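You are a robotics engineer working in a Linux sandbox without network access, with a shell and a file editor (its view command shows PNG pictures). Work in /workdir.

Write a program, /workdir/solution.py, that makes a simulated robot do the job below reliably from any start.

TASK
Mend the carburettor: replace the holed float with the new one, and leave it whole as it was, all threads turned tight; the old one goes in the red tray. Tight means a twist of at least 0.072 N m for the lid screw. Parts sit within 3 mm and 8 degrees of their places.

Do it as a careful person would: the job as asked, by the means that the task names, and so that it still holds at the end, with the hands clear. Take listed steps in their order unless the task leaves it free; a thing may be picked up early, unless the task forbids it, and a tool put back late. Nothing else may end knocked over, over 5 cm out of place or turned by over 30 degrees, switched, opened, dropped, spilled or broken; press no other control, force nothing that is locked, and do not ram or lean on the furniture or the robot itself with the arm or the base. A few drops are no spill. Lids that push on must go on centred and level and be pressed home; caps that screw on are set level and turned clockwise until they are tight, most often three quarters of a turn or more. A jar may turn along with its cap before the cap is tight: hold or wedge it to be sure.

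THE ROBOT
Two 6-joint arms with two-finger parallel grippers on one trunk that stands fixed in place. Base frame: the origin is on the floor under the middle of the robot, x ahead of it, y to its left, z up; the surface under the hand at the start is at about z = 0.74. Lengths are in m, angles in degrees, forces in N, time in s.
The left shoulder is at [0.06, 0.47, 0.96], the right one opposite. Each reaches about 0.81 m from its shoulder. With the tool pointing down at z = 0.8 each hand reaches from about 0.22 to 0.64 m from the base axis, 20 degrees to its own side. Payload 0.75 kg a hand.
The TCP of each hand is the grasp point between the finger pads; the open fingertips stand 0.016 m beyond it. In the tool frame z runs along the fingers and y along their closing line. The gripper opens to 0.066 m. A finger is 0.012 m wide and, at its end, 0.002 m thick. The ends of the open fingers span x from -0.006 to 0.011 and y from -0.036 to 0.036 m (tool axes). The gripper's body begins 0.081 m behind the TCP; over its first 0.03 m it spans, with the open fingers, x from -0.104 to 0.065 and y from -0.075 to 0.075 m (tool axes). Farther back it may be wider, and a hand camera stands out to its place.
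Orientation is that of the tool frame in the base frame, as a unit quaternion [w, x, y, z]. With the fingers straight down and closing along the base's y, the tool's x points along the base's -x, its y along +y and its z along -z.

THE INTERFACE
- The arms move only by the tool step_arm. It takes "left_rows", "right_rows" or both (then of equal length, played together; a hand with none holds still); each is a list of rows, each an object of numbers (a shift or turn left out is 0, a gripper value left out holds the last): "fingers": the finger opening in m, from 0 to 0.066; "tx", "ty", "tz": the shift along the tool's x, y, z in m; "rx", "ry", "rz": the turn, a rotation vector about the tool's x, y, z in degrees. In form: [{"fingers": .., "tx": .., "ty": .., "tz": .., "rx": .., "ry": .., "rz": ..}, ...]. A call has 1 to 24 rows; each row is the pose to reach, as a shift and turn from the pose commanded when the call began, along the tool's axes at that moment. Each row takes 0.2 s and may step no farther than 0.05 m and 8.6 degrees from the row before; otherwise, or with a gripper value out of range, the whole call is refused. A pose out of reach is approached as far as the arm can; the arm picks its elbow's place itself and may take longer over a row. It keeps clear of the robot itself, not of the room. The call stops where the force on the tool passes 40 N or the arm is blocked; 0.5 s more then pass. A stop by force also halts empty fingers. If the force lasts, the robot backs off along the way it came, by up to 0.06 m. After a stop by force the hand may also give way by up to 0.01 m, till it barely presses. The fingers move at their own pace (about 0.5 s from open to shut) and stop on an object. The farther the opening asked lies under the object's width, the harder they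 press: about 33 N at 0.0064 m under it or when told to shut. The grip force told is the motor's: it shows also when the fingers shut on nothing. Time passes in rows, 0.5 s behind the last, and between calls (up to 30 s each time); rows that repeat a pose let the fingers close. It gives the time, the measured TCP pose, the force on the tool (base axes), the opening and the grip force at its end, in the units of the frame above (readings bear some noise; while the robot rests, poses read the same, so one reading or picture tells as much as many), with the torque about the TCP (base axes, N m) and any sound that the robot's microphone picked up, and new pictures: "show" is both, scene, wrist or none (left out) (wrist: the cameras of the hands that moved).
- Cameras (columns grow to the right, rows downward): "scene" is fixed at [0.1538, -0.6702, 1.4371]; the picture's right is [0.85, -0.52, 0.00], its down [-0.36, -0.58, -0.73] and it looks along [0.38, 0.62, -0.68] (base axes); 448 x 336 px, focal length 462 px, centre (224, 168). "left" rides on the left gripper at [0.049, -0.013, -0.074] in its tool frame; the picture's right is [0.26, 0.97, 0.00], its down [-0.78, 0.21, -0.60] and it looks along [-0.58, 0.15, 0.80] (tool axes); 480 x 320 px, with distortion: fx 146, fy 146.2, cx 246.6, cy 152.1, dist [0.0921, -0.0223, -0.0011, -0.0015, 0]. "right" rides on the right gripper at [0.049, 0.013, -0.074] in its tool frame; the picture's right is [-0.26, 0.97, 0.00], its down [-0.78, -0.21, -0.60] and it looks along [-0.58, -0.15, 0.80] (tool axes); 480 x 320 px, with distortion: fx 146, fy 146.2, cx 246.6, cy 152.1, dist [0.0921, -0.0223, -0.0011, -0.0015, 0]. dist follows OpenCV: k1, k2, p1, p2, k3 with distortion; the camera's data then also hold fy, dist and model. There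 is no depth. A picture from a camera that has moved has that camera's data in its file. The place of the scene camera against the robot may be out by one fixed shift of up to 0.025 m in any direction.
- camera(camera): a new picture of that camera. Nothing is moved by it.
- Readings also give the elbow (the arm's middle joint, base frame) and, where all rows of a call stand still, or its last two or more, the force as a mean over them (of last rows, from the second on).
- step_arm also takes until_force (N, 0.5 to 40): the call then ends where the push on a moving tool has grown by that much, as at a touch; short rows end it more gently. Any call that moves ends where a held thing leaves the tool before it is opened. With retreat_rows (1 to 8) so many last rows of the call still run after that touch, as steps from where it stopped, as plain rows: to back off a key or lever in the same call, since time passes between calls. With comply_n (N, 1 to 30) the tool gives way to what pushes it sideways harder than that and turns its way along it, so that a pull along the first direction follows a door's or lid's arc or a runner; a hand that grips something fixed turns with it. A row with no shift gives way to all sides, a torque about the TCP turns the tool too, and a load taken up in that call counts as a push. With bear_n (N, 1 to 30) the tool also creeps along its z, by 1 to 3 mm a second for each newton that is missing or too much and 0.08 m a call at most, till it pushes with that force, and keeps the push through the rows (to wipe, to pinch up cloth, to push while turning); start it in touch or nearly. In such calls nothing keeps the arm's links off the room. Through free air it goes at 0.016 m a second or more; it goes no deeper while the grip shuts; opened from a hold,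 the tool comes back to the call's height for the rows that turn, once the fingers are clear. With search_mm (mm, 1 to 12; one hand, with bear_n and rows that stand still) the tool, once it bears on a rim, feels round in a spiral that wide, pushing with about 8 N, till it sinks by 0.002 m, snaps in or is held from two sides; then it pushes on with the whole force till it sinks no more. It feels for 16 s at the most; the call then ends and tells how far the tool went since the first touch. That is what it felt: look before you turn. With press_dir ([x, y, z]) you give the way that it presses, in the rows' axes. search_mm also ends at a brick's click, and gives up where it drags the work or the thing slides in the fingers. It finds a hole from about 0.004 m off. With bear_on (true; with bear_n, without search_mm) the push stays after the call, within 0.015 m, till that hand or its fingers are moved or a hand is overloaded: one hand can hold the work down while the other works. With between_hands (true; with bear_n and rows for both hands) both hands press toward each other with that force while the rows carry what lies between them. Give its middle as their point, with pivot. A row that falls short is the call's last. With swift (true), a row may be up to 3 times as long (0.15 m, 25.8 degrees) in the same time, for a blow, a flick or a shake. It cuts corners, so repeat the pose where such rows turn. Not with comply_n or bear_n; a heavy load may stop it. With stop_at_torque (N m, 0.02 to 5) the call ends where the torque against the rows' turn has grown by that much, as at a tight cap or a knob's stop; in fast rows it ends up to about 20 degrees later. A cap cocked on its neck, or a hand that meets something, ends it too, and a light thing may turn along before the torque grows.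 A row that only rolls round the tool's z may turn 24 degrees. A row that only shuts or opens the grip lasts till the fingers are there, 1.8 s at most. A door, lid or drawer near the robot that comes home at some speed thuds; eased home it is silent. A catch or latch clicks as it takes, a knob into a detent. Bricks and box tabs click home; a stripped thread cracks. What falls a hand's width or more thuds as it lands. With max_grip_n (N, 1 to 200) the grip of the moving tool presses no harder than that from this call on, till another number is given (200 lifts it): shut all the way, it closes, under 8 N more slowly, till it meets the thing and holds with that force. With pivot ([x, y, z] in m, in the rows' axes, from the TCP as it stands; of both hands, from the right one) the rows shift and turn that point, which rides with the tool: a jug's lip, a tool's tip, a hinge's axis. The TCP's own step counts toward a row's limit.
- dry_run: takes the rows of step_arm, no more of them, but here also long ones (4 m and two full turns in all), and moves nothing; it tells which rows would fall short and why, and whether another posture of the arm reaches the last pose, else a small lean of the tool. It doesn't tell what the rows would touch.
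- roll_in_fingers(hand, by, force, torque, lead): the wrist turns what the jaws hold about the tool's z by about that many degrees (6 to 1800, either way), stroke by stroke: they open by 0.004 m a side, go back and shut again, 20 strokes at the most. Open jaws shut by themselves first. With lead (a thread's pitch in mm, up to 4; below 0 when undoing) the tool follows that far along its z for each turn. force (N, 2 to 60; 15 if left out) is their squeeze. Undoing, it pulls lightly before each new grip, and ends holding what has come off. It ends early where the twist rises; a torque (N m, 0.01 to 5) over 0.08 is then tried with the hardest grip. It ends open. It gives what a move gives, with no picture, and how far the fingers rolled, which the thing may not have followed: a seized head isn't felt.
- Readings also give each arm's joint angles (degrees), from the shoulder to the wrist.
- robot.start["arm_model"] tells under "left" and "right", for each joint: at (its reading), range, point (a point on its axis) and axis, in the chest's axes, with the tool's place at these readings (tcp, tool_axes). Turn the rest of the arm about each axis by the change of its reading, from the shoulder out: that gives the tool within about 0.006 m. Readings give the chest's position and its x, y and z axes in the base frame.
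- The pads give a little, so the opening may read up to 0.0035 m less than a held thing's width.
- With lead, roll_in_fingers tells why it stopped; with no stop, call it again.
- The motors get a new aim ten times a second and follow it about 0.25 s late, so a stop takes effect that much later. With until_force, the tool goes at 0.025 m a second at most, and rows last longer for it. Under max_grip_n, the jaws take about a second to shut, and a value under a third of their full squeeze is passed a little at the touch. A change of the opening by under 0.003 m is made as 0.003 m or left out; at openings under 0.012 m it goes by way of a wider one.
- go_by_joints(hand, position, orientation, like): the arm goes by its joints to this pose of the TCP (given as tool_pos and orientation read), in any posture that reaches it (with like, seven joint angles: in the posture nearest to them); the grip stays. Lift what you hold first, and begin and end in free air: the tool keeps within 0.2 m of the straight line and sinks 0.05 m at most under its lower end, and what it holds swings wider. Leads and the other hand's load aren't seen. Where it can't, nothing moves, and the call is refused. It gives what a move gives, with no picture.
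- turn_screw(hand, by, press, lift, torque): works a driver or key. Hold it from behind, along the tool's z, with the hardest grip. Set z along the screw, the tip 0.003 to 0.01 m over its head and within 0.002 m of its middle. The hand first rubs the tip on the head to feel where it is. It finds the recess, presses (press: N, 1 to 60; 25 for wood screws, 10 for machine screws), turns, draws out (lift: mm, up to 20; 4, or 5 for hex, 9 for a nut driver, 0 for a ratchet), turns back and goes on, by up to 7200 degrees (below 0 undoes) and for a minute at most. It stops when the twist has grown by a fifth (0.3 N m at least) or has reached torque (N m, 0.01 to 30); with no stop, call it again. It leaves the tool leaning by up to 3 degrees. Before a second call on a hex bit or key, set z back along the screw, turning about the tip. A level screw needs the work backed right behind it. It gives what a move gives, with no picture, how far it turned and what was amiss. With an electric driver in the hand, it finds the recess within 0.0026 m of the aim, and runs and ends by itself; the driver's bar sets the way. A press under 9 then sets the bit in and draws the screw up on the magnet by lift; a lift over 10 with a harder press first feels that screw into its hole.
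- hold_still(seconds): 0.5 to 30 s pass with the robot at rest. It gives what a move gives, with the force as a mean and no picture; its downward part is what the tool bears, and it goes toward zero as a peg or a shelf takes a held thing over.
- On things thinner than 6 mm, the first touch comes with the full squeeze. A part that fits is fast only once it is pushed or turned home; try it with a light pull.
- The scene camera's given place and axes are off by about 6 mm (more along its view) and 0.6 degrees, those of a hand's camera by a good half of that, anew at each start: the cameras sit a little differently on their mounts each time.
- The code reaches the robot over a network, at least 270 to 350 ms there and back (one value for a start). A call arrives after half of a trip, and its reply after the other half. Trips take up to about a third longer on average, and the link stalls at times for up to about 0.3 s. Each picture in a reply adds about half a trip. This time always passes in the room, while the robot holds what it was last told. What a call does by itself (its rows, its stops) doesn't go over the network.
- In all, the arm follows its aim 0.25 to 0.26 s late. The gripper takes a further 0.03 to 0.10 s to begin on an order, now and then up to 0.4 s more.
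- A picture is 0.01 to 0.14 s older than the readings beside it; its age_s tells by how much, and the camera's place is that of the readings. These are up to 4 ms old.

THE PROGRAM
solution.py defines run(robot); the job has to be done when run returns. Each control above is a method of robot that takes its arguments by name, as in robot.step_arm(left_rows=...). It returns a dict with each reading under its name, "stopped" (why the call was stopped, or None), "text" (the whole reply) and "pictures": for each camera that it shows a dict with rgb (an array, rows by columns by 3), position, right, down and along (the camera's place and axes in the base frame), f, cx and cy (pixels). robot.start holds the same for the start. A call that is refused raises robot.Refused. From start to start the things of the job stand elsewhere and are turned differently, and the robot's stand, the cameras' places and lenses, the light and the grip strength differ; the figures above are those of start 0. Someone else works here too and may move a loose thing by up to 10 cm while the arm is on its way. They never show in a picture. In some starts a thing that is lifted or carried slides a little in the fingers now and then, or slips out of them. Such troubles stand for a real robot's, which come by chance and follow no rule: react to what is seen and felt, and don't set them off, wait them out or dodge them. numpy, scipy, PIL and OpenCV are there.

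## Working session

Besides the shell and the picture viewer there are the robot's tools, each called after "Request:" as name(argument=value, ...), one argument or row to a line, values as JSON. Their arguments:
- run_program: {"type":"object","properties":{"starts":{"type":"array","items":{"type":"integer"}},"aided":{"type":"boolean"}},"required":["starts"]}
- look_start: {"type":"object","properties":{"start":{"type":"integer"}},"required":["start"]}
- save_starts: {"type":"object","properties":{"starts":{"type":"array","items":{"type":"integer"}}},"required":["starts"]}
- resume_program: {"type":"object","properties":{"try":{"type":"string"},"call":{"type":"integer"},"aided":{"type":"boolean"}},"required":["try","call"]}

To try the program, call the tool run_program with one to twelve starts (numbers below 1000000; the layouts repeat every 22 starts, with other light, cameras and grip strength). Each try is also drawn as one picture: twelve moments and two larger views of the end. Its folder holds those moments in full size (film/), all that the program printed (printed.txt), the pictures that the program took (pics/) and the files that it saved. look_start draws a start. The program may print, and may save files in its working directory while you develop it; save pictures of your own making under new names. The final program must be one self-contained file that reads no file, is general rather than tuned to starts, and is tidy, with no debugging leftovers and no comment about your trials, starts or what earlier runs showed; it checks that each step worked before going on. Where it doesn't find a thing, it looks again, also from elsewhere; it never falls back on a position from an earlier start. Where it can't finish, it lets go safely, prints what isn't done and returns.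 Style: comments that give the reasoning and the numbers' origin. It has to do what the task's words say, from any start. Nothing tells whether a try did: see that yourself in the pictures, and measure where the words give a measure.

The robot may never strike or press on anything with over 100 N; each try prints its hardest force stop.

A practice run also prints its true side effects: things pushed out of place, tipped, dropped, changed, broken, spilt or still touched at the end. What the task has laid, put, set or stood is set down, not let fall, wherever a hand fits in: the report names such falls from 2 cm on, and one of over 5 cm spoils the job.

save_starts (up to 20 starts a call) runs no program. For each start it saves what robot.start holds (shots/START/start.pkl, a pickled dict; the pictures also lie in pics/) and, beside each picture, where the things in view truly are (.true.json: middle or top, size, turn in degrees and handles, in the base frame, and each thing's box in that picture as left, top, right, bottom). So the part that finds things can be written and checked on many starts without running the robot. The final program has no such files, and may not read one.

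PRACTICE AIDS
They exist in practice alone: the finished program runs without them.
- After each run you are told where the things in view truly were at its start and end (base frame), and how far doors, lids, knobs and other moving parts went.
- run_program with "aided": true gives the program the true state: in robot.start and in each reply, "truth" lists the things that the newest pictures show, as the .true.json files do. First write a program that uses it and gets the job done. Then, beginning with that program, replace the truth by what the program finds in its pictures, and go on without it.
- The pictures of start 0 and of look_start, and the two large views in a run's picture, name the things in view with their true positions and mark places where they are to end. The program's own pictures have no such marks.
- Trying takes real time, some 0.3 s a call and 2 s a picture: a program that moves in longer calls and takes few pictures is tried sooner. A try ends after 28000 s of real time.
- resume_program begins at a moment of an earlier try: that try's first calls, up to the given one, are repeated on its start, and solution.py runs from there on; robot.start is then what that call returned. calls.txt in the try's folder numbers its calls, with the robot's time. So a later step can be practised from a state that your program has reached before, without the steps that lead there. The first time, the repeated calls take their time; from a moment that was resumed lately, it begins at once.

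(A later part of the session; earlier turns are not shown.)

```bash
cd /workdir; ls runs | tail -15; cat runs/103_start151/printed.txt; cat runs/103_start152/printed.txt; wc -l src/*; cat src/f_job.py
```

```text
101_start20
101_start21
102_start142
103_start148
103_start149
103_start150
103_start151
103_start152
103_start153
103_start154
103_start155
103_start156
103_start157
103_start158
103_start159
Giving up: the right screw will not go into its hole. Not done: put the right screw back; tighten the right screw; tighten the left screw.
Trying again: the left screw is not where it was stood.
Trying again: the left screw is not where it was stood.
Trying again: the left screw is not where it was stood.
Trying again: the left screw is not where it was stood.
Trying again: the left screw is not where it was stood.
Giving up: the left screw is not where it was stood. Not done: put the left screw back; put the right screw back; tighten the right screw; tighten the left screw.
    76 src/a_geometry.py
   324 src/b_vision.py
   176 src/c_models.py
   360 src/d_arm.py
   359 src/e_things.py
   683 src/f_job.py
  1978 total


# -------------------------------------------------------------------- the job

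class Job:
    """Takes the carburettor apart and puts it together again, one arm at a time."""

    STEEPEST = 42          # lean of the fingers, in degrees, at which the hand still clears the bench
    STEEPEST_IN_BORE = 24  # and at which they still fit into the chamber beside the float's stem
    STROKE = 88.0          # degrees; further round, the fingers would meet the lid's boss
    RISE = Screw.PITCH * STROKE / 360
    FAST, SLOW = 20.0, 4.0  # degrees of a stroke in each row

    def __init__(self, robot):
        self.arms = [Arm(robot, "right"), Arm(robot, "left")]
        self.bench = Bench()
        self.arm = None  # the one that is over the bench
        self.calibrated = []

    # -- arms

    def park(self, arm):
        """Draw an arm back to its own side, well over the bench."""
        point = np.array([0.25, 0.38 * arm.side, BENCH_HEIGHT + 0.26]) - arm.origin + arm.error[6:9]
        arm.travel(hand_pose(point, 0))

    def other_arm(self):
        return next(arm for arm in self.arms if arm is not self.arm)

    def use(self, arm):
        """Make room for an arm, and calibrate it the first time."""
        if arm is not self.arm:
            self.park(self.arm or self.arms[1])
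            self.arm = arm
        if arm not in self.calibrated:
            self.calibrate(arm)
            self.calibrated.append(arm)
        return arm

    def calibrate(self, arm):
        """Find the camera's place on the hand, and then the hand's place by the carburettor."""
        points = [(0.02, 0)] if self.calibrated else [(0.46, -0.1), (0.46, -0.25), (0.46, 0.05), (0.36, -0.1)]
        nominal, best = arm.mount, 0.0
        for tries, (swing, point) in enumerate(itertools.product((0, 35, -35, 15, -15), points)):
            arm.travel(arm.view_of(point, 0.22, swing))
            if best < 0.65:
                shots = []
                for opening in (OPEN, 0.042, 0.02):
                    arm.set_fingers(opening)
                    shots.append((arm.look(), arm.opening))
                mount, matched = fit_mount(nominal, shots)
                if matched > best:
                    arm.mount, best = mount, matched
            # A true fit explains two thirds of the fingers' outline or more, unless the light is very poor.
            if best > 0.62 - 0.06 * tries and self.bench.find_carburettor(arm):
                break
        else:
            raise Failure("the carburettor is nowhere to be seen")
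        # Views from other sides tell the joints' offsets from one another.
        for height, swing in ((0.17, -50 * arm.side), (0.15, 0), (0.19, 40 * arm.side)):
            arm.travel(arm.view_of((0.02, 0), height, swing))
            if not self.bench.look(arm).located and not self.bench.find_carburettor(arm):
                raise Failure("the carburettor cannot be made out from close by")

    def survey(self):
        """Find the carburettor, the tray, the new float and, if it is in sight, the block for the screws."""
        bench, (right, left) = self.bench, self.arms
        self.use(right)
        left.origin = right.origin - right.error[6:9]
        for point in bench.VIEWS[1:4]:
            right.travel(right.view_of(point, 0.2))
            picture = bench.look(right)
            for thing in (bench.tray, bench.new_float, bench.block):
                bench.spot(right, picture, thing)
        for thing in (bench.tray, bench.new_float):
            if thing.pose is None:
                self.find(thing)
        # Each screw goes to the arm that reaches it upright, or else to the right one.
        for screw in bench.screws:
            screw.arm = min(self.arms, key=lambda arm: max(arm.distance(bench.lid_hole(screw)[:3, 3]), 0.6))

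    def find(self, thing):
        """Search for a thing with the arm at work, and then, if its hand is free, with the other."""
        for arm in [self.arm] if self.arm.held else [self.arm, self.other_arm(), self.arm]:
            if self.bench.search(self.use(arm), thing):
                return
            thing.dropped = thing.width > 0  # it may have been knocked over
        raise Failure(f"the {thing.name} is nowhere to be seen")

    def over_chamber(self, arm):
        """Go to where the camera looks straight down on the chamber, which then shows clear of the fingers."""
        arm.travel(arm.within_reach(hand_pose((0, -0.035 * arm.side, 0.135), -90 * arm.side)))

    def confirm(self, picture, thing):
        """Make sure that a thing on the bench is still where the hand is making for."""
        planned = thing.pose
        if not self.bench.spot(self.arm, picture, thing):
            self.find(thing)
            raise Mishap(f"the {thing.name} was not where it had been")
        if np.linalg.norm((thing.pose - planned)[:3, 3]) > 0.025:
            raise Mishap(f"the {thing.name} has been moved")

    def persist(self, step, *arguments):
        """Do a step, and after a mishap free the hand and begin it again."""
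        for _ in range(5):
            try:
                return step(*arguments)
            except Mishap as mishap:
                trouble = mishap
                print(f"Trying again: {mishap}.")
                self.free_hand()
        raise Failure(str(trouble))

    def rise(self, arm, height):
        """Raise the hand straight up."""
        arm.move(arm.within_reach(shift(z=height) @ arm.tool()), pace=0.005)

    def free_hand(self):
        """Set down whatever the hand holds, and raise it."""
        arm = self.arm
        if not arm.held:
            arm.set_fingers(max(arm.opening, 0.014))
        self.rise(arm, 0.02)
        if arm.held and arm.held not in self.bench.screws:
            self.set_aside(arm)

    # -- carrying

    def hand_yaw(self, arm, thing, T):
        """How the hand is turned at a thing's pose: leaning outward then reaches farthest."""
        if thing in self.bench.screws:
            return -90 * arm.side
        if thing is self.bench.lid and max(arm.distance([T[:2, 3], (0, 0)])) < UPRIGHT_REACH + 0.015:
            return yaw_of(T) - 90 * arm.side  # the camera is then over an ear, and sees how the lid is turned
        return arm.bearing(T[:3, 3])

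    def lean_for(self, arm, thing, T):
        """The least lean at which an arm can lift a thing straight up from a pose with its elbow well bent."""
        yaw, point = self.hand_yaw(arm, thing, T), thing.grip_point(T)
        for lean in range(0, self.STEEPEST + 1, 2):
            elbow = min(arm.elbow(hand_pose(point + (0, 0, z), yaw, lean, thing.pad)) for z in (0, 0.045))
            if elbow > WELL_BENT + 8 * (np.linalg.norm(point[:2]) < 0.01):  # the chamber leaves little play
                break
        return lean if elbow else np.inf

    def grip(self, arm, thing, T):
        """Shut the fingers on a thing that stands at a pose, and note how it sits in them."""
        arm.set_fingers(0)
        if abs(arm.opening - thing.width) > 0.0025:
            arm.set_fingers(thing.opening)
            raise Mishap(f"the fingers missed the {thing.name}")
        self.take_up(arm, thing, T, thing.grip_point(T))
        thing.dropped = False

    def take_up(self, arm, thing, T, point, free=(1, 0, 1)):
        """Note a hold. The pads centre the gripped point, and leave the thing's axis only its `free` parts."""
        point, seen = apply(inverse(T), point), inverse(arm.tool()) @ T
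        hinge = np.cross(seen[:3, 2], unit(seen[:3, 2] * free))
        aligned = turn(hinge, np.degrees(np.arcsin(np.linalg.norm(hinge)))) @ seen
        thing.hold = pose(aligned[:3, :3], apply(seen, point) * (1, 0, 1)) @ shift(*-point)
        thing.pose, thing.seated, arm.held = None, False, thing

    def release(self, arm):
        """Open the fingers and lift them off; returns the thing."""
        thing, arm.held = arm.held, None
        T = arm.tool() @ thing.hold
        thing.yaw = yaw_of(T)
        thing.pose = shift(*T[:3, 3]) @ turn("z", thing.yaw)
        arm.set_fingers(thing.width + 0.014)
        self.rise(arm, 0.025)
        return thing

    def pick(self, arm, thing, lean):
        """Pick up an upright thing, and look on the way down whether it is still there."""
        def target():
            return hand_pose(thing.grip_point(thing.pose), self.hand_yaw(arm, thing, thing.pose), lean, thing.pad)

        self.use(arm)
        arm.travel(arm.within_reach(arm.above(target(), 0.075)), fingers=thing.opening)
        for height in (0.028, 0.018):
            picture = self.bench.look(arm)
            if not thing.seated:
                self.confirm(picture, thing)
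            arm.move(arm.above(target(), height), pace=0.008)
        arm.move(target(), pace=0.004)
        self.grip(arm, thing, thing.pose)
        self.rise(arm, 0.045)

    def holding_at(self, arm, T, yaw=None):
        """The tool's pose that brings the held thing to T, or turned about T's axis so that the hand has `yaw`."""
        tool = T @ inverse(arm.held.hold)
        if yaw is not None:
            tool = T @ turn("z", yaw - yaw_of(tool @ DOWN)) @ inverse(arm.held.hold)
        return tool

    def lower(self, arm, target):
        """Bring the tool down to a pose, or until it rests; returns how far above the pose that is.

        The arm is soft, so aiming 2 or 4 mm too deep presses with only as many newtons.
        """
        for beyond in (0.002, 0.004):
            arm.move(arm.above(target, -beyond), pace=0.003, touching=True)
            height = arm.tip(arm.tool())[2] - arm.tip(target)[2]
            if not 1.2 * MM < height < 4 * MM or arm.force[2] > 6:  # friction alone reads up to 5 N
                break
        return height

    def set_down(self, arm, T, yaw):
        """Lower the held thing to a pose until it rests, and let go."""
        target = arm.within_reach(self.holding_at(arm, T, yaw))
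        arm.move(arm.above(target, 0.016), pace=0.01)
        self.bench.look(arm)
        self.lower(arm, target)
        arm.relax()
        self.release(arm).pose[2, 3] = T[2, 3]

    def set_aside(self, arm, takers=()):
        """Stand the held thing on a free spot, within easy reach of the arms that will need it."""
        bench, thing, spot = self.bench, arm.held, None
        for point in bench.VIEWS:
            last, spot = spot, bench.free_spot(thing, [arm, *takers], min(tilt_of(DOWN @ thing.hold), self.STEEPEST))
            if spot is None:
                arm.travel(arm.view_of(point, 0.2))
            elif last is not None and np.linalg.norm((spot - last)[:3, 3]) < 0.03:
                break  # it is still free when seen from above it
            else:
                above = self.holding_at(arm, shift(z=0.115) @ spot, self.hand_yaw(arm, thing, spot))
                arm.travel(arm.within_reach(above))
            bench.look(arm)
        else:
            raise Failure(f"there is no room to set the {thing.name} down")
        self.set_down(arm, spot, self.hand_yaw(arm, thing, spot))

    def put_in_tray(self, arm):
        """Stand the held float in the tray, wherever that is by now."""
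        bench, tray = self.bench, self.bench.tray
        for _ in range(3):
            planned = tray.pose
            yaw = arm.bearing(planned[:3, 3])
            arm.travel(arm.within_reach(self.holding_at(arm, shift(z=0.09) @ planned, yaw)))
            if not bench.spot(arm, bench.look(arm), tray):
                self.find(tray)
            if np.linalg.norm((tray.pose - planned)[:3, 3]) < 0.02:
                break
        floor = tray.pose @ shift(z=TRAY_FLOOR * MM)
        if arm.posture(self.holding_at(arm, floor, yaw)) is None:
            floor = shift(*-0.02 * unit(arm.offset(floor[:3, 3]))) @ floor  # 8 mm are still left to the wall
        if arm.posture(self.holding_at(arm, floor, yaw)) is None:
            raise Mishap("the tray is out of this hand's reach")
        self.set_down(arm, floor, yaw)
        self.confirm(bench.look(arm), bench.old_float)

    def fit_in(self, arm, seat, depth, yaw):
        """Lower the held thing straight into the chamber, which it enters by `depth`."""
        bench, thing = self.bench, arm.held

        def target(height):
            return arm.within_reach(self.holding_at(arm, shift(*aside, height) @ seat, yaw))

        # A deep part is tried in the mouth first, so that a miss presses no harder.
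        entered = depth - 0.004
        # The lid has a millimetre of play and sight may err by as much, so later attempts go round the middle.
        for aside in MM * np.array([(0, 0), (0, 0), (-1, 0), (1, 0), (0, -1), (0, 1)]):
            arm.travel(arm.above(target(entered), 0.035))
            bench.fit_hold(arm, bench.look(arm))
            arm.move(arm.above(target(entered), 0.016), pace=0.004)
            picture = bench.look(arm)
            bench.fit_hold(arm, picture)
            if picture.located and self.lower(arm, target(entered)) < 2.5 * MM and (
                    not entered or self.lower(arm, target(0)) < 4 * MM):
                self.release(arm)
                thing.pose, thing.seated = seat, True
                return
            self.rise(arm, (target(depth + 0.005) - arm.tool())[2, 3])
        raise Mishap(f"the {thing.name} will not go in")

    def carry(self, thing, goal, put):
        """Bring a thing to the pose goal() and put(arm) it there; by way of the bench if no arm reaches both."""
        for _ in range(4):
            self.find_upright(thing)
            leans = {arm: (self.lean_for(arm, thing, thing.pose), self.lean_for(arm, thing, goal()))
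                     for arm in self.arms}
            arm = min(self.arms, key=lambda a: max(leans[a]) + 5 * (a is not self.arm))
            in_bore = thing.seated or np.linalg.norm(goal()[:2, 3]) < MM
            if max(leans[arm]) > (self.STEEPEST_IN_BORE if in_bore else self.STEEPEST):
                self.move_aside(thing, [min(self.arms, key=lambda a: leans[a][1])])
            elif arm not in self.calibrated:
                self.use(arm)  # its reach may turn out to be a centimetre less, so choose again
< truncated lines 319-412 >
            lift = bench.head_lift(arm, picture, hole)
            if picture.located and lift is not None:
                lift -= screw.zero or 0.0
                screw.lift = float(np.clip(lift, 0, Screw.TRAVEL))
                return lift
        raise Failure(f"the {screw.name} cannot be seen in the lid")

    def swivel(self, arm, screw, degrees, fingers, pace=FAST):
        """Turn the hand about a screw in the lid; returns whether it ends round the head with its tips on the lid."""
        rest = self.at_head(arm, screw, self.bench.lid_hole(screw), -MM, -90 * arm.side)
        arm.swivel(rest, screw.pad, degrees, fingers, pace)
        off = apply(arm.tool(), screw.pad) - apply(rest, screw.pad)
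        aside, lean = np.linalg.norm(off[:2]), tilt_of(arm.tool() @ DOWN) - tilt_of(rest @ DOWN)
        # A tip that has come down on the head stands at least 2.8 mm higher, but a centred one clears it.
        return aside < 2.5 * MM and lean < 3 and off[2] < (4 * MM if aside < 1.3 * MM else 1.6 * MM + screw.lift / 2)

    def regrip(self, arm, screw, sense):
        """Bring the open fingers round a screw's head, ready for a stroke."""
        hole, yaw = self.bench.lid_hole(screw), -90 * arm.side - sense * self.STROKE / 2
        for attempt in range(9):
            if attempt % 3 == 2:
                self.inspect(arm, screw)
            if apply(arm.tool(), screw.pad)[2] > hole[2, 3] + 0.011:
                # Only 2.8 mm of the head are straight-sided, and touch gives the height better than sight does.
                self.lower(arm, self.at_head(arm, screw, hole, 0, -90 * arm.side))
            if self.swivel(arm, screw, yaw - yaw_of(arm.tool() @ DOWN), screw.opening):
                return
        raise Mishap(f"the fingers will not settle round the {screw.name}")

    def stroke(self, arm, screw, sense, degrees=STROKE, pace=FAST):
        """Turn a screw by a stroke of the wrist: anticlockwise for sense 1, clockwise for -1."""
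        for attempt in range(6):
            if attempt % 2:
                self.inspect(arm, screw)
            self.regrip(arm, screw, sense)
            self.swivel(arm, screw, sense * degrees, 0, pace)
            if abs(arm.opening - screw.width) < 1.2 * MM:
                screw.lift = float(np.clip(screw.lift + sense * self.RISE, 0, Screw.TRAVEL))
                return
        raise Mishap(f"the fingers keep missing the {screw.name}")

    def wind(self, arm, screw, sense, strokes, pace=FAST):
        for _ in range(strokes):
            self.stroke(arm, screw, sense, pace=pace)

    def tug(self, arm, screw, degrees):
        """Turn a screw by a little and pull lightly; returns whether its thread holds it.

        The arm is so soft that a thread just keeps it down, with about a newton for each millimetre.
        """
        low, about = arm.tool(), shift(*apply(arm.tool(), screw.pad))
        turned = about @ turn("z", degrees) @ inverse(about) @ low
        if degrees < 0:  # a thread takes only while the screw is pressed into it
            arm.move(shift(z=-0.003) @ turned, touching=True)
        arm.move(shift(z=0.009) @ turned, pace=0.003, touching=True)
        return arm.tool()[2, 3] - low[2, 3] < 0.004

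    def draw_out(self, arm, screw):
        """Give a screw a last stroke and take it along; returns whether it came."""
        self.stroke(arm, screw, 1, self.STROKE - 25)
        low = arm.tool()
        hold = inverse(low) @ self.bench.lid_hole(screw) @ shift(z=Screw.TRAVEL)
        held_back = self.tug(arm, screw, 20)
        if arm.opening < screw.width / 2:  # the thread has pulled it out of the fingers
            arm.set_fingers(screw.opening)
            held_back = True
        if held_back:
            self.lower(arm, low)
            return False
        self.take_up(arm, screw, arm.tool() @ hold, screw.grip_point(arm.tool() @ hold))
        self.rise(arm, 0.012)
        return True

    def plant(self, arm, screw, find_mouth, sink):
        """Bring the held screw's tip into the hole that `find_mouth` looks for, and let go if `sink` gets it in.

        With 1 mm of play it may take some pecks.
        """
        def target(place, depth):
            T = shift(*place[:3, 3] - bias) @ shift(y=aside, z=screw.foot - depth)
            return arm.within_reach(self.holding_at(arm, T, -90 * arm.side))

        bias = np.zeros(3)  # by which the hand tends to land beside its aim
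        # The pads fix the screw's tip crosswise, but along them it may have tipped unseen.
        for aside in MM * np.array([0, 0, 0, 1.5, -1.5, 0, 3, -3, 1.5, -1.5, 0, 4.5, -4.5]):
            mouth = find_mouth(arm, screw)
            arm.move(arm.above(target(mouth, 0.002), 0.043))
            arm.move(arm.above(target(mouth, 0.002), 0.015), pace=0.005)
            self.bench.fit_screw_hold(arm, self.bench.look(arm))
            entered = self.lower(arm, target(mouth, 0.002)) < 1.2 * MM
            landed = arm.tip(arm.tool())
            if entered and sink(arm, screw, target):
                self.release(arm).pose = None
                return
            bias[:2] += 0.4 * (landed - mouth[:3, 3] - (0, aside, 0))[:2]
            self.rise(arm, 0.045)
        raise Failure(f"the {screw.name} will not go into its hole")

    def find_block_hole(self, arm, screw):
        hole = self.bench.block_hole(screw)
        arm.travel(self.at_head(arm, screw, hole, 0.055, -90 * arm.side))
        self.confirm(self.bench.look(arm), self.bench.block)
        return self.bench.block_hole(screw)

    def sink_in_block(self, arm, screw, target):
        """Let go with only its tip in the wide hole, a screw settles upright. Pushed deeper, it stays cocked."""
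        return self.lower(arm, target(self.bench.block_hole(screw), 0.003)) < MM

    def find_lid_hole(self, arm, screw):
        """Without its screws, the lid turns on its spigot at a touch."""
        self.over_chamber(arm)
        self.bench.spot_lid(arm)
        return turn("z", yaw_of(self.bench.lid.pose)) @ self.bench.lid_hole(screw)

    def sink_in_thread(self, arm, screw, target):
        """Beside the thread the tip stands 3 mm higher, and the screw would fall over if let go.

        Its hold is known only to 2 mm in height, though, so in the end the thread itself has to tell.
        """
        goal, push = target(self.bench.lid_hole(screw), 0.006), 0.0
        for gain in (0.0, 0.7, 0.7):
            # With the tip a millimetre clear of the flange, the shank draws a turned lid back over the thread.
            way = arm.tip(goal) - arm.tip(arm.tool())
            if abs(way[0]) < 1.2 * MM or way[2] > -1.5 * MM:
                break
            push += gain * way[0]
            arm.move(shift(x=push, z=0.004) @ goal, pace=0.002, touching=True)
        return self.lower(arm, goal) < 3 * MM and self.tug(arm, screw, -10)

    def unscrew(self, arm, screw):
        """Undo a screw until it comes away in the fingers."""
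        if screw.zero is None:  # sight errs by up to 2 mm, but much alike each time
            screw.zero = np.median([self.inspect(arm, screw) for _ in range(3)])
        for _ in range(8):
            lift = self.inspect(arm, screw)
            if lift > 0.9 * MM:
                break
            self.wind(arm, screw, 1, 3, pace=self.SLOW)  # a tight screw gives way only slowly to fingers
            self.wind(arm, screw, 1, 9)
        else:
            raise Failure(f"the {screw.name} will not come undone")
        for _ in range(8):
            self.wind(arm, screw, 1, max(round((Screw.TRAVEL - screw.lift) / self.RISE), 0) + 2)
            if self.draw_out(arm, screw):
                return
        raise Failure(f"the {screw.name} will not come out")

    def take_out(self, screw):
        """Unscrew a screw and stand it in the block; on its flat tip on the bench if the block is too far off."""
        bench, arm = self.bench, self.use(screw.arm)
        if not arm.held:
            self.unscrew(arm, screw)
        if bench.block.pose is not None and arm.distance(bench.block_hole(screw)[:3, 3]) < UPRIGHT_REACH + 0.015:
            self.plant(arm, screw, self.find_block_hole, self.sink_in_block)
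            screw.in_block = True
        else:
            self.set_aside(arm)

    def fetch(self, arm, screw):
        """Pick up a parked screw, with the fingertips just under its head.

        It would be cocked if they closed off its middle, or touched the light block and dragged it along.
        """
        bench = self.bench

        def round_head(T, lean):
            # Leaning lowers the fingertips' corner on the camera's side, which then holds best.
            point = screw.grip_point(shift(z=0.002 * np.sin(np.radians(lean)) - 0.0022) @ T)
            return hand_pose(point, -90 * arm.side, lean, screw.pad + (MM, 0, 0))

        def target(height):
            return arm.above(arm.within_reach(round_head(screw.pose, lean)), height)

        def find(picture):
            if not bench.spot_screw(arm, picture, screw):
                raise Mishap(f"the {screw.name} is not where it was stood")

        # With its elbow bent by 33 degrees the arm misses the lid's hole by 2 mm, and from 48 degrees by 0.5 mm.
        planted = shift(z=SHANK * MM) @ bench.lid_hole(screw)
        lean = next((lean for lean in range(0, 20, 2) if arm.elbow(round_head(planted, lean)) >= 48), 20)
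        screw.pose = bench.place_of(arm, screw)
        for height, go in ((0.05, arm.travel), (0.016, arm.move)):
            go(target(height), 0.02)
            picture = bench.look(arm)
            if screw.in_block:
                self.confirm(picture, bench.block)
                screw.pose = bench.place_of(arm, screw)
        find(picture)
        bias = np.zeros(3)  # by which the hand tends to land beside its aim
        for leeway in (0.6, 0.7, 0.8, 1.0, 1.3, np.inf):
            arm.move(shift(*-bias) @ target(0), pace=0.003)
            bias[:2] += 0.4 * (arm.tip(arm.tool()) - arm.tip(target(0)))[:2]
            find(bench.look(arm))
            if np.all(np.abs(arm.miss(target(0))[3:]) < MM * leeway * np.array([2, 1, 2])):
                break
            arm.move(shift(*-bias) @ target(0.016), pace=0.004)
        self.grip(arm, screw, screw.pose)
        screw.in_block = False
        self.rise(arm, 0.02)

    def put_back(self, screw):
        """Stand a parked screw in its hole in the lid."""
        bench, arm = self.bench, self.use(screw.arm)
        if screw.in_block or screw.pose is not None:
            self.fetch(arm, screw)
        if arm.held:
            self.plant(arm, screw, self.find_lid_hole, self.sink_in_thread)
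        screw.seated, bench.lid.pose = True, SEAT
        # Until it is turned, it stands out by the thread's travel or a little more.
        if not any(2 * MM < self.inspect(arm, screw) < 7 * MM for _ in range(3)):
            raise Failure(f"the {screw.name} does not stand in its hole")

    def tighten(self, screw):
        """Run a screw down until its head is on the lid, and then turn it tight."""
        arm = self.use(screw.arm)
        # A head that is down may seem to stand out by a millimetre, so the longer it stays put, the more may pass.
        for gap in MM * np.linspace(0.7, 2, 8):
            if self.inspect(arm, screw) < gap:
                break
            self.wind(arm, screw, -1, max(round(screw.lift / self.RISE) - 2, 4))
        else:
            raise Failure(f"the {screw.name} does not go down its thread")
        if screw.owed is None:
            self.wind(arm, screw, -1, 12)  # 2 mm of thread: the gap that may be left, and what sight errs by
            # The wrist's own friction hides 0.072 N m, so the twist goes by the angle past the seat, at some
            # 0.003 N m a degree. The pads slip at up to 0.085 N m under a grip of 33 N, and sooner under a weaker
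            # one. Each slow stroke then still takes the screw along, by 0.1 to 2 degrees; the thread bears 80.
            screw.owed = int(np.clip(25 + 3.5 * (33 - arm.grip), 25, 70))
        while screw.owed:
            self.stroke(arm, screw, -1, pace=self.SLOW)
            screw.owed -= 1
        if not any(self.inspect(arm, screw) < 2 * MM for _ in range(3)):
            screw.owed = None
            raise Mishap(f"the {screw.name}'s head is not down on the lid")

    # -- steps

    def remove_lid(self):
        self.move_aside(self.bench.lid, [])

    def remove_old_float(self):
        bench, thing = self.bench, self.bench.old_float
        if thing.dropped:
            self.find(thing)
        if not bench.in_tray(thing.pose):
            self.carry(thing, lambda: bench.tray.pose, self.put_in_tray)

    def fit_new_float(self):
        def put(arm):
            self.fit_in(arm, FLOAT_SEAT, (RIM - CHAMBER_FLOOR) * MM, arm.bearing((0, 0)))

        bench, thing = self.bench, self.bench.new_float
        self.carry(thing, lambda: FLOAT_SEAT, put)
        for height in (0.15, 0.2):
            self.arm.travel(self.arm.view_of((0, 0), height))
            if bench.in_chamber(self.arm, bench.look(self.arm)) is thing:
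                return
        thing.seated, thing.dropped = False, True
        raise Mishap("the new float does not show in the chamber")

    def replace_lid(self):
        bench = self.bench
        self.carry(bench.lid, lambda: SEAT, lambda arm: self.fit_in(arm, SEAT, SPIGOT * MM, None))
        self.over_chamber(self.arm)
        if not bench.spot_lid(self.arm) or abs(yaw_of(bench.lid.pose)) > 6:
            raise Mishap("the lid does not sit square on the chamber")

    def steps(self):
        right, left = self.bench.screws
        return [
            ("find the carburettor and the parts", self.survey),
            ("take the right screw out", self.take_out, right),
            ("take the left screw out", self.take_out, left),
            ("lift the lid off", self.remove_lid),
            ("put the holed float in the red tray", self.remove_old_float),
            ("put the new float in the chamber", self.fit_new_float),
            ("put the lid back on", self.replace_lid),
            ("put the left screw back", self.put_back, left),
            ("put the right screw back", self.put_back, right),
            ("tighten the right screw", self.tighten, right),
            ("tighten the left screw", self.tighten, left),
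        ]


def run(robot):
    job = Job(robot)
    steps = job.steps()
    try:
        while steps:
            job.persist(*steps[0][1:])
            steps.pop(0)
        print("The carburettor is mended.")
    except (Failure, robot.Refused) as trouble:
        print(f"Giving up: {trouble}. Not done: " + "; ".join(step[0] for step in steps) + ".")
    try:
        job.free_hand()
        if job.arm.held:
            job.set_aside(job.arm)
        job.park(job.arm)
    except (Failure, robot.Refused) as trouble:
        print(f"The hand could not be drawn back: {trouble}.")
```

```bash
cd /workdir; sed -n 315,415p src/f_job.py; ls runs/103_start152/pics | wc -l; ls runs/103_start151/pics | wc -l; tail -3 runs/103_start151/calls.txt
```

```text
            self.stand_up(thing)
        raise Failure(f"the {thing.name} will not stand up")

    def side_grip(self, arm, thing):
        """The tool's pose at the stem of a lying float, or with its pads on the upper edge of the lid's flange."""
        T = thing.pose
        heading, bearing = np.degrees(np.arctan2(T[1, 2], T[0, 2])), arm.bearing(T[:3, 3])
        place = shift(*thing.grip_point(T))
        if thing is self.bench.lid:
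            # Leaning half as far as the flange does, the hand still clears the carburettor.
            level = np.cross((0, 0, 1), T[:3, 2])
            place = shift(*T[:3, 3] + 19 * MM * unit(np.cross(T[:3, 2], level))) @ turn(level, (tilt_of(T) - 90) / 2)
            heading -= 90 * arm.side
        return place @ hand_pose((0, 0, 0), bearing + np.clip(wrap(heading - bearing), -155, 155), 0, thing.pad)

    def stand_up(self, thing):
        """Pick up a thing that lies on its side, and set it down with the hand leaning so far that it rights itself."""
        bench, is_lid = self.bench, thing is self.bench.lid
        arm = self.use(min(self.arms, key=lambda a: a.distance(thing.pose[:3, 3]) + 0.02 * (a is not self.arm)))
        arm.travel(arm.view_of(thing.pose[:3, 3], 0.135), fingers=0.03)
        self.confirm(bench.look(arm), thing)
        # It will lean crosswise to the arm, where the wrist steers best, with its body toward the robot's middle.
        across = arm.bearing((0, 0)) + 90 * arm.side
        spot = bench.free_spot(thing, [arm], hand=apply(turn("z", across), (-0.1, 0, 0)))
        if spot is None:
            raise Failure(f"there is no room to stand the {thing.name} up")

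        target = arm.within_reach(self.side_grip(arm, thing))
        arm.travel(arm.within_reach(target @ shift(z=-0.04)))
        bench.look(arm)
        arm.move(target, pace=0.005)
        arm.set_fingers(0)
        self.take_up(arm, thing, thing.pose, apply(target, thing.pad), (0, 1, 0) if is_lid else (1, 0, 1))
        self.rise(arm, 0.04)

        # The lid rights itself from a tilt of 70 degrees, a float from 45.
        x, y, _ = (DOWN @ thing.hold)[:3, 2]
        lean = turn("z", across) @ turn("y", -40 if is_lid else -60) @ turn("z", -np.degrees(np.arctan2(y, x)))
        tilted = bench.resting(thing, pose((lean @ DOWN @ thing.hold)[:3, :3], spot[:3, 3]))
        target = arm.within_reach(self.holding_at(arm, tilted))
        arm.travel(shift(z=0.02) @ target)
        self.lower(arm, target)
        thing.pose, arm.held = spot, None
        arm.set_fingers(0.025)
        arm.move(arm.within_reach(arm.tool() @ shift(z=-0.04)), pace=0.003)

    # -- screws

    def at_head(self, arm, screw, hole, height, yaw):
        """The fingers round a screw's head that stands `height` over a hole."""
        point = screw.grip_point(shift(z=height) @ hole)
        target = arm.within_reach(hand_pose(point, yaw, 0, screw.pad))
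        # Leaning lowers a corner of the open fingertips, 7 mm from their middle.
        return shift(z=0.007 * np.sin(np.radians(tilt_of(target @ DOWN)))) @ target

    def inspect(self, arm, screw):
        """Look at a screw in the lid from close above, and measure how far its head stands out."""
        bench, hole = self.bench, self.bench.lid_hole(screw)
        for yaw in (-90, -70, -110):
            target = self.at_head(arm, screw, hole, 0, yaw * arm.side)
            if np.linalg.norm(arm.miss(target)[3:5]) > 0.025:
                arm.travel(arm.above(target, 0.035), fingers=screw.opening)
                bench.look(arm)
            else:
                arm.set_fingers(screw.opening)
                self.rise(arm, (target - arm.tool())[2, 3] + 0.022)
            arm.move(arm.above(target, 0.015), pace=0.005)
            picture = bench.look(arm)
            lift = bench.head_lift(arm, picture, hole)
            if picture.located and lift is not None:
                lift -= screw.zero or 0.0
                screw.lift = float(np.clip(lift, 0, Screw.TRAVEL))
                return lift
        raise Failure(f"the {screw.name} cannot be seen in the lid")

    def swivel(self, arm, screw, degrees, fingers, pace=FAST):
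        """Turn the hand about a screw in the lid; returns whether it ends round the head with its tips on the lid."""
        rest = self.at_head(arm, screw, self.bench.lid_hole(screw), -MM, -90 * arm.side)
        arm.swivel(rest, screw.pad, degrees, fingers, pace)
        off = apply(arm.tool(), screw.pad) - apply(rest, screw.pad)
        aside, lean = np.linalg.norm(off[:2]), tilt_of(arm.tool() @ DOWN) - tilt_of(rest @ DOWN)
        # A tip that has come down on the head stands at least 2.8 mm higher, but a centred one clears it.
        return aside < 2.5 * MM and lean < 3 and off[2] < (4 * MM if aside < 1.3 * MM else 1.6 * MM + screw.lift / 2)

    def regrip(self, arm, screw, sense):
        """Bring the open fingers round a screw's head, ready for a stroke."""
        hole, yaw = self.bench.lid_hole(screw), -90 * arm.side - sense * self.STROKE / 2
        for attempt in range(9):
            if attempt % 3 == 2:
                self.inspect(arm, screw)
            if apply(arm.tool(), screw.pad)[2] > hole[2, 3] + 0.011:
                # Only 2.8 mm of the head are straight-sided, and touch gives the height better than sight does.
                self.lower(arm, self.at_head(arm, screw, hole, 0, -90 * arm.side))
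            if self.swivel(arm, screw, yaw - yaw_of(arm.tool() @ DOWN), screw.opening):
                return
        raise Mishap(f"the fingers will not settle round the {screw.name}")

    def stroke(self, arm, screw, sense, degrees=STROKE, pace=FAST):
        """Turn a screw by a stroke of the wrist: anticlockwise for sense 1, clockwise for -1."""
        for attempt in range(6):
            if attempt % 2:
130
188
509 1075.4 s step_arm
510 1077.8 s step_arm
511 1082.5 s step_arm
```

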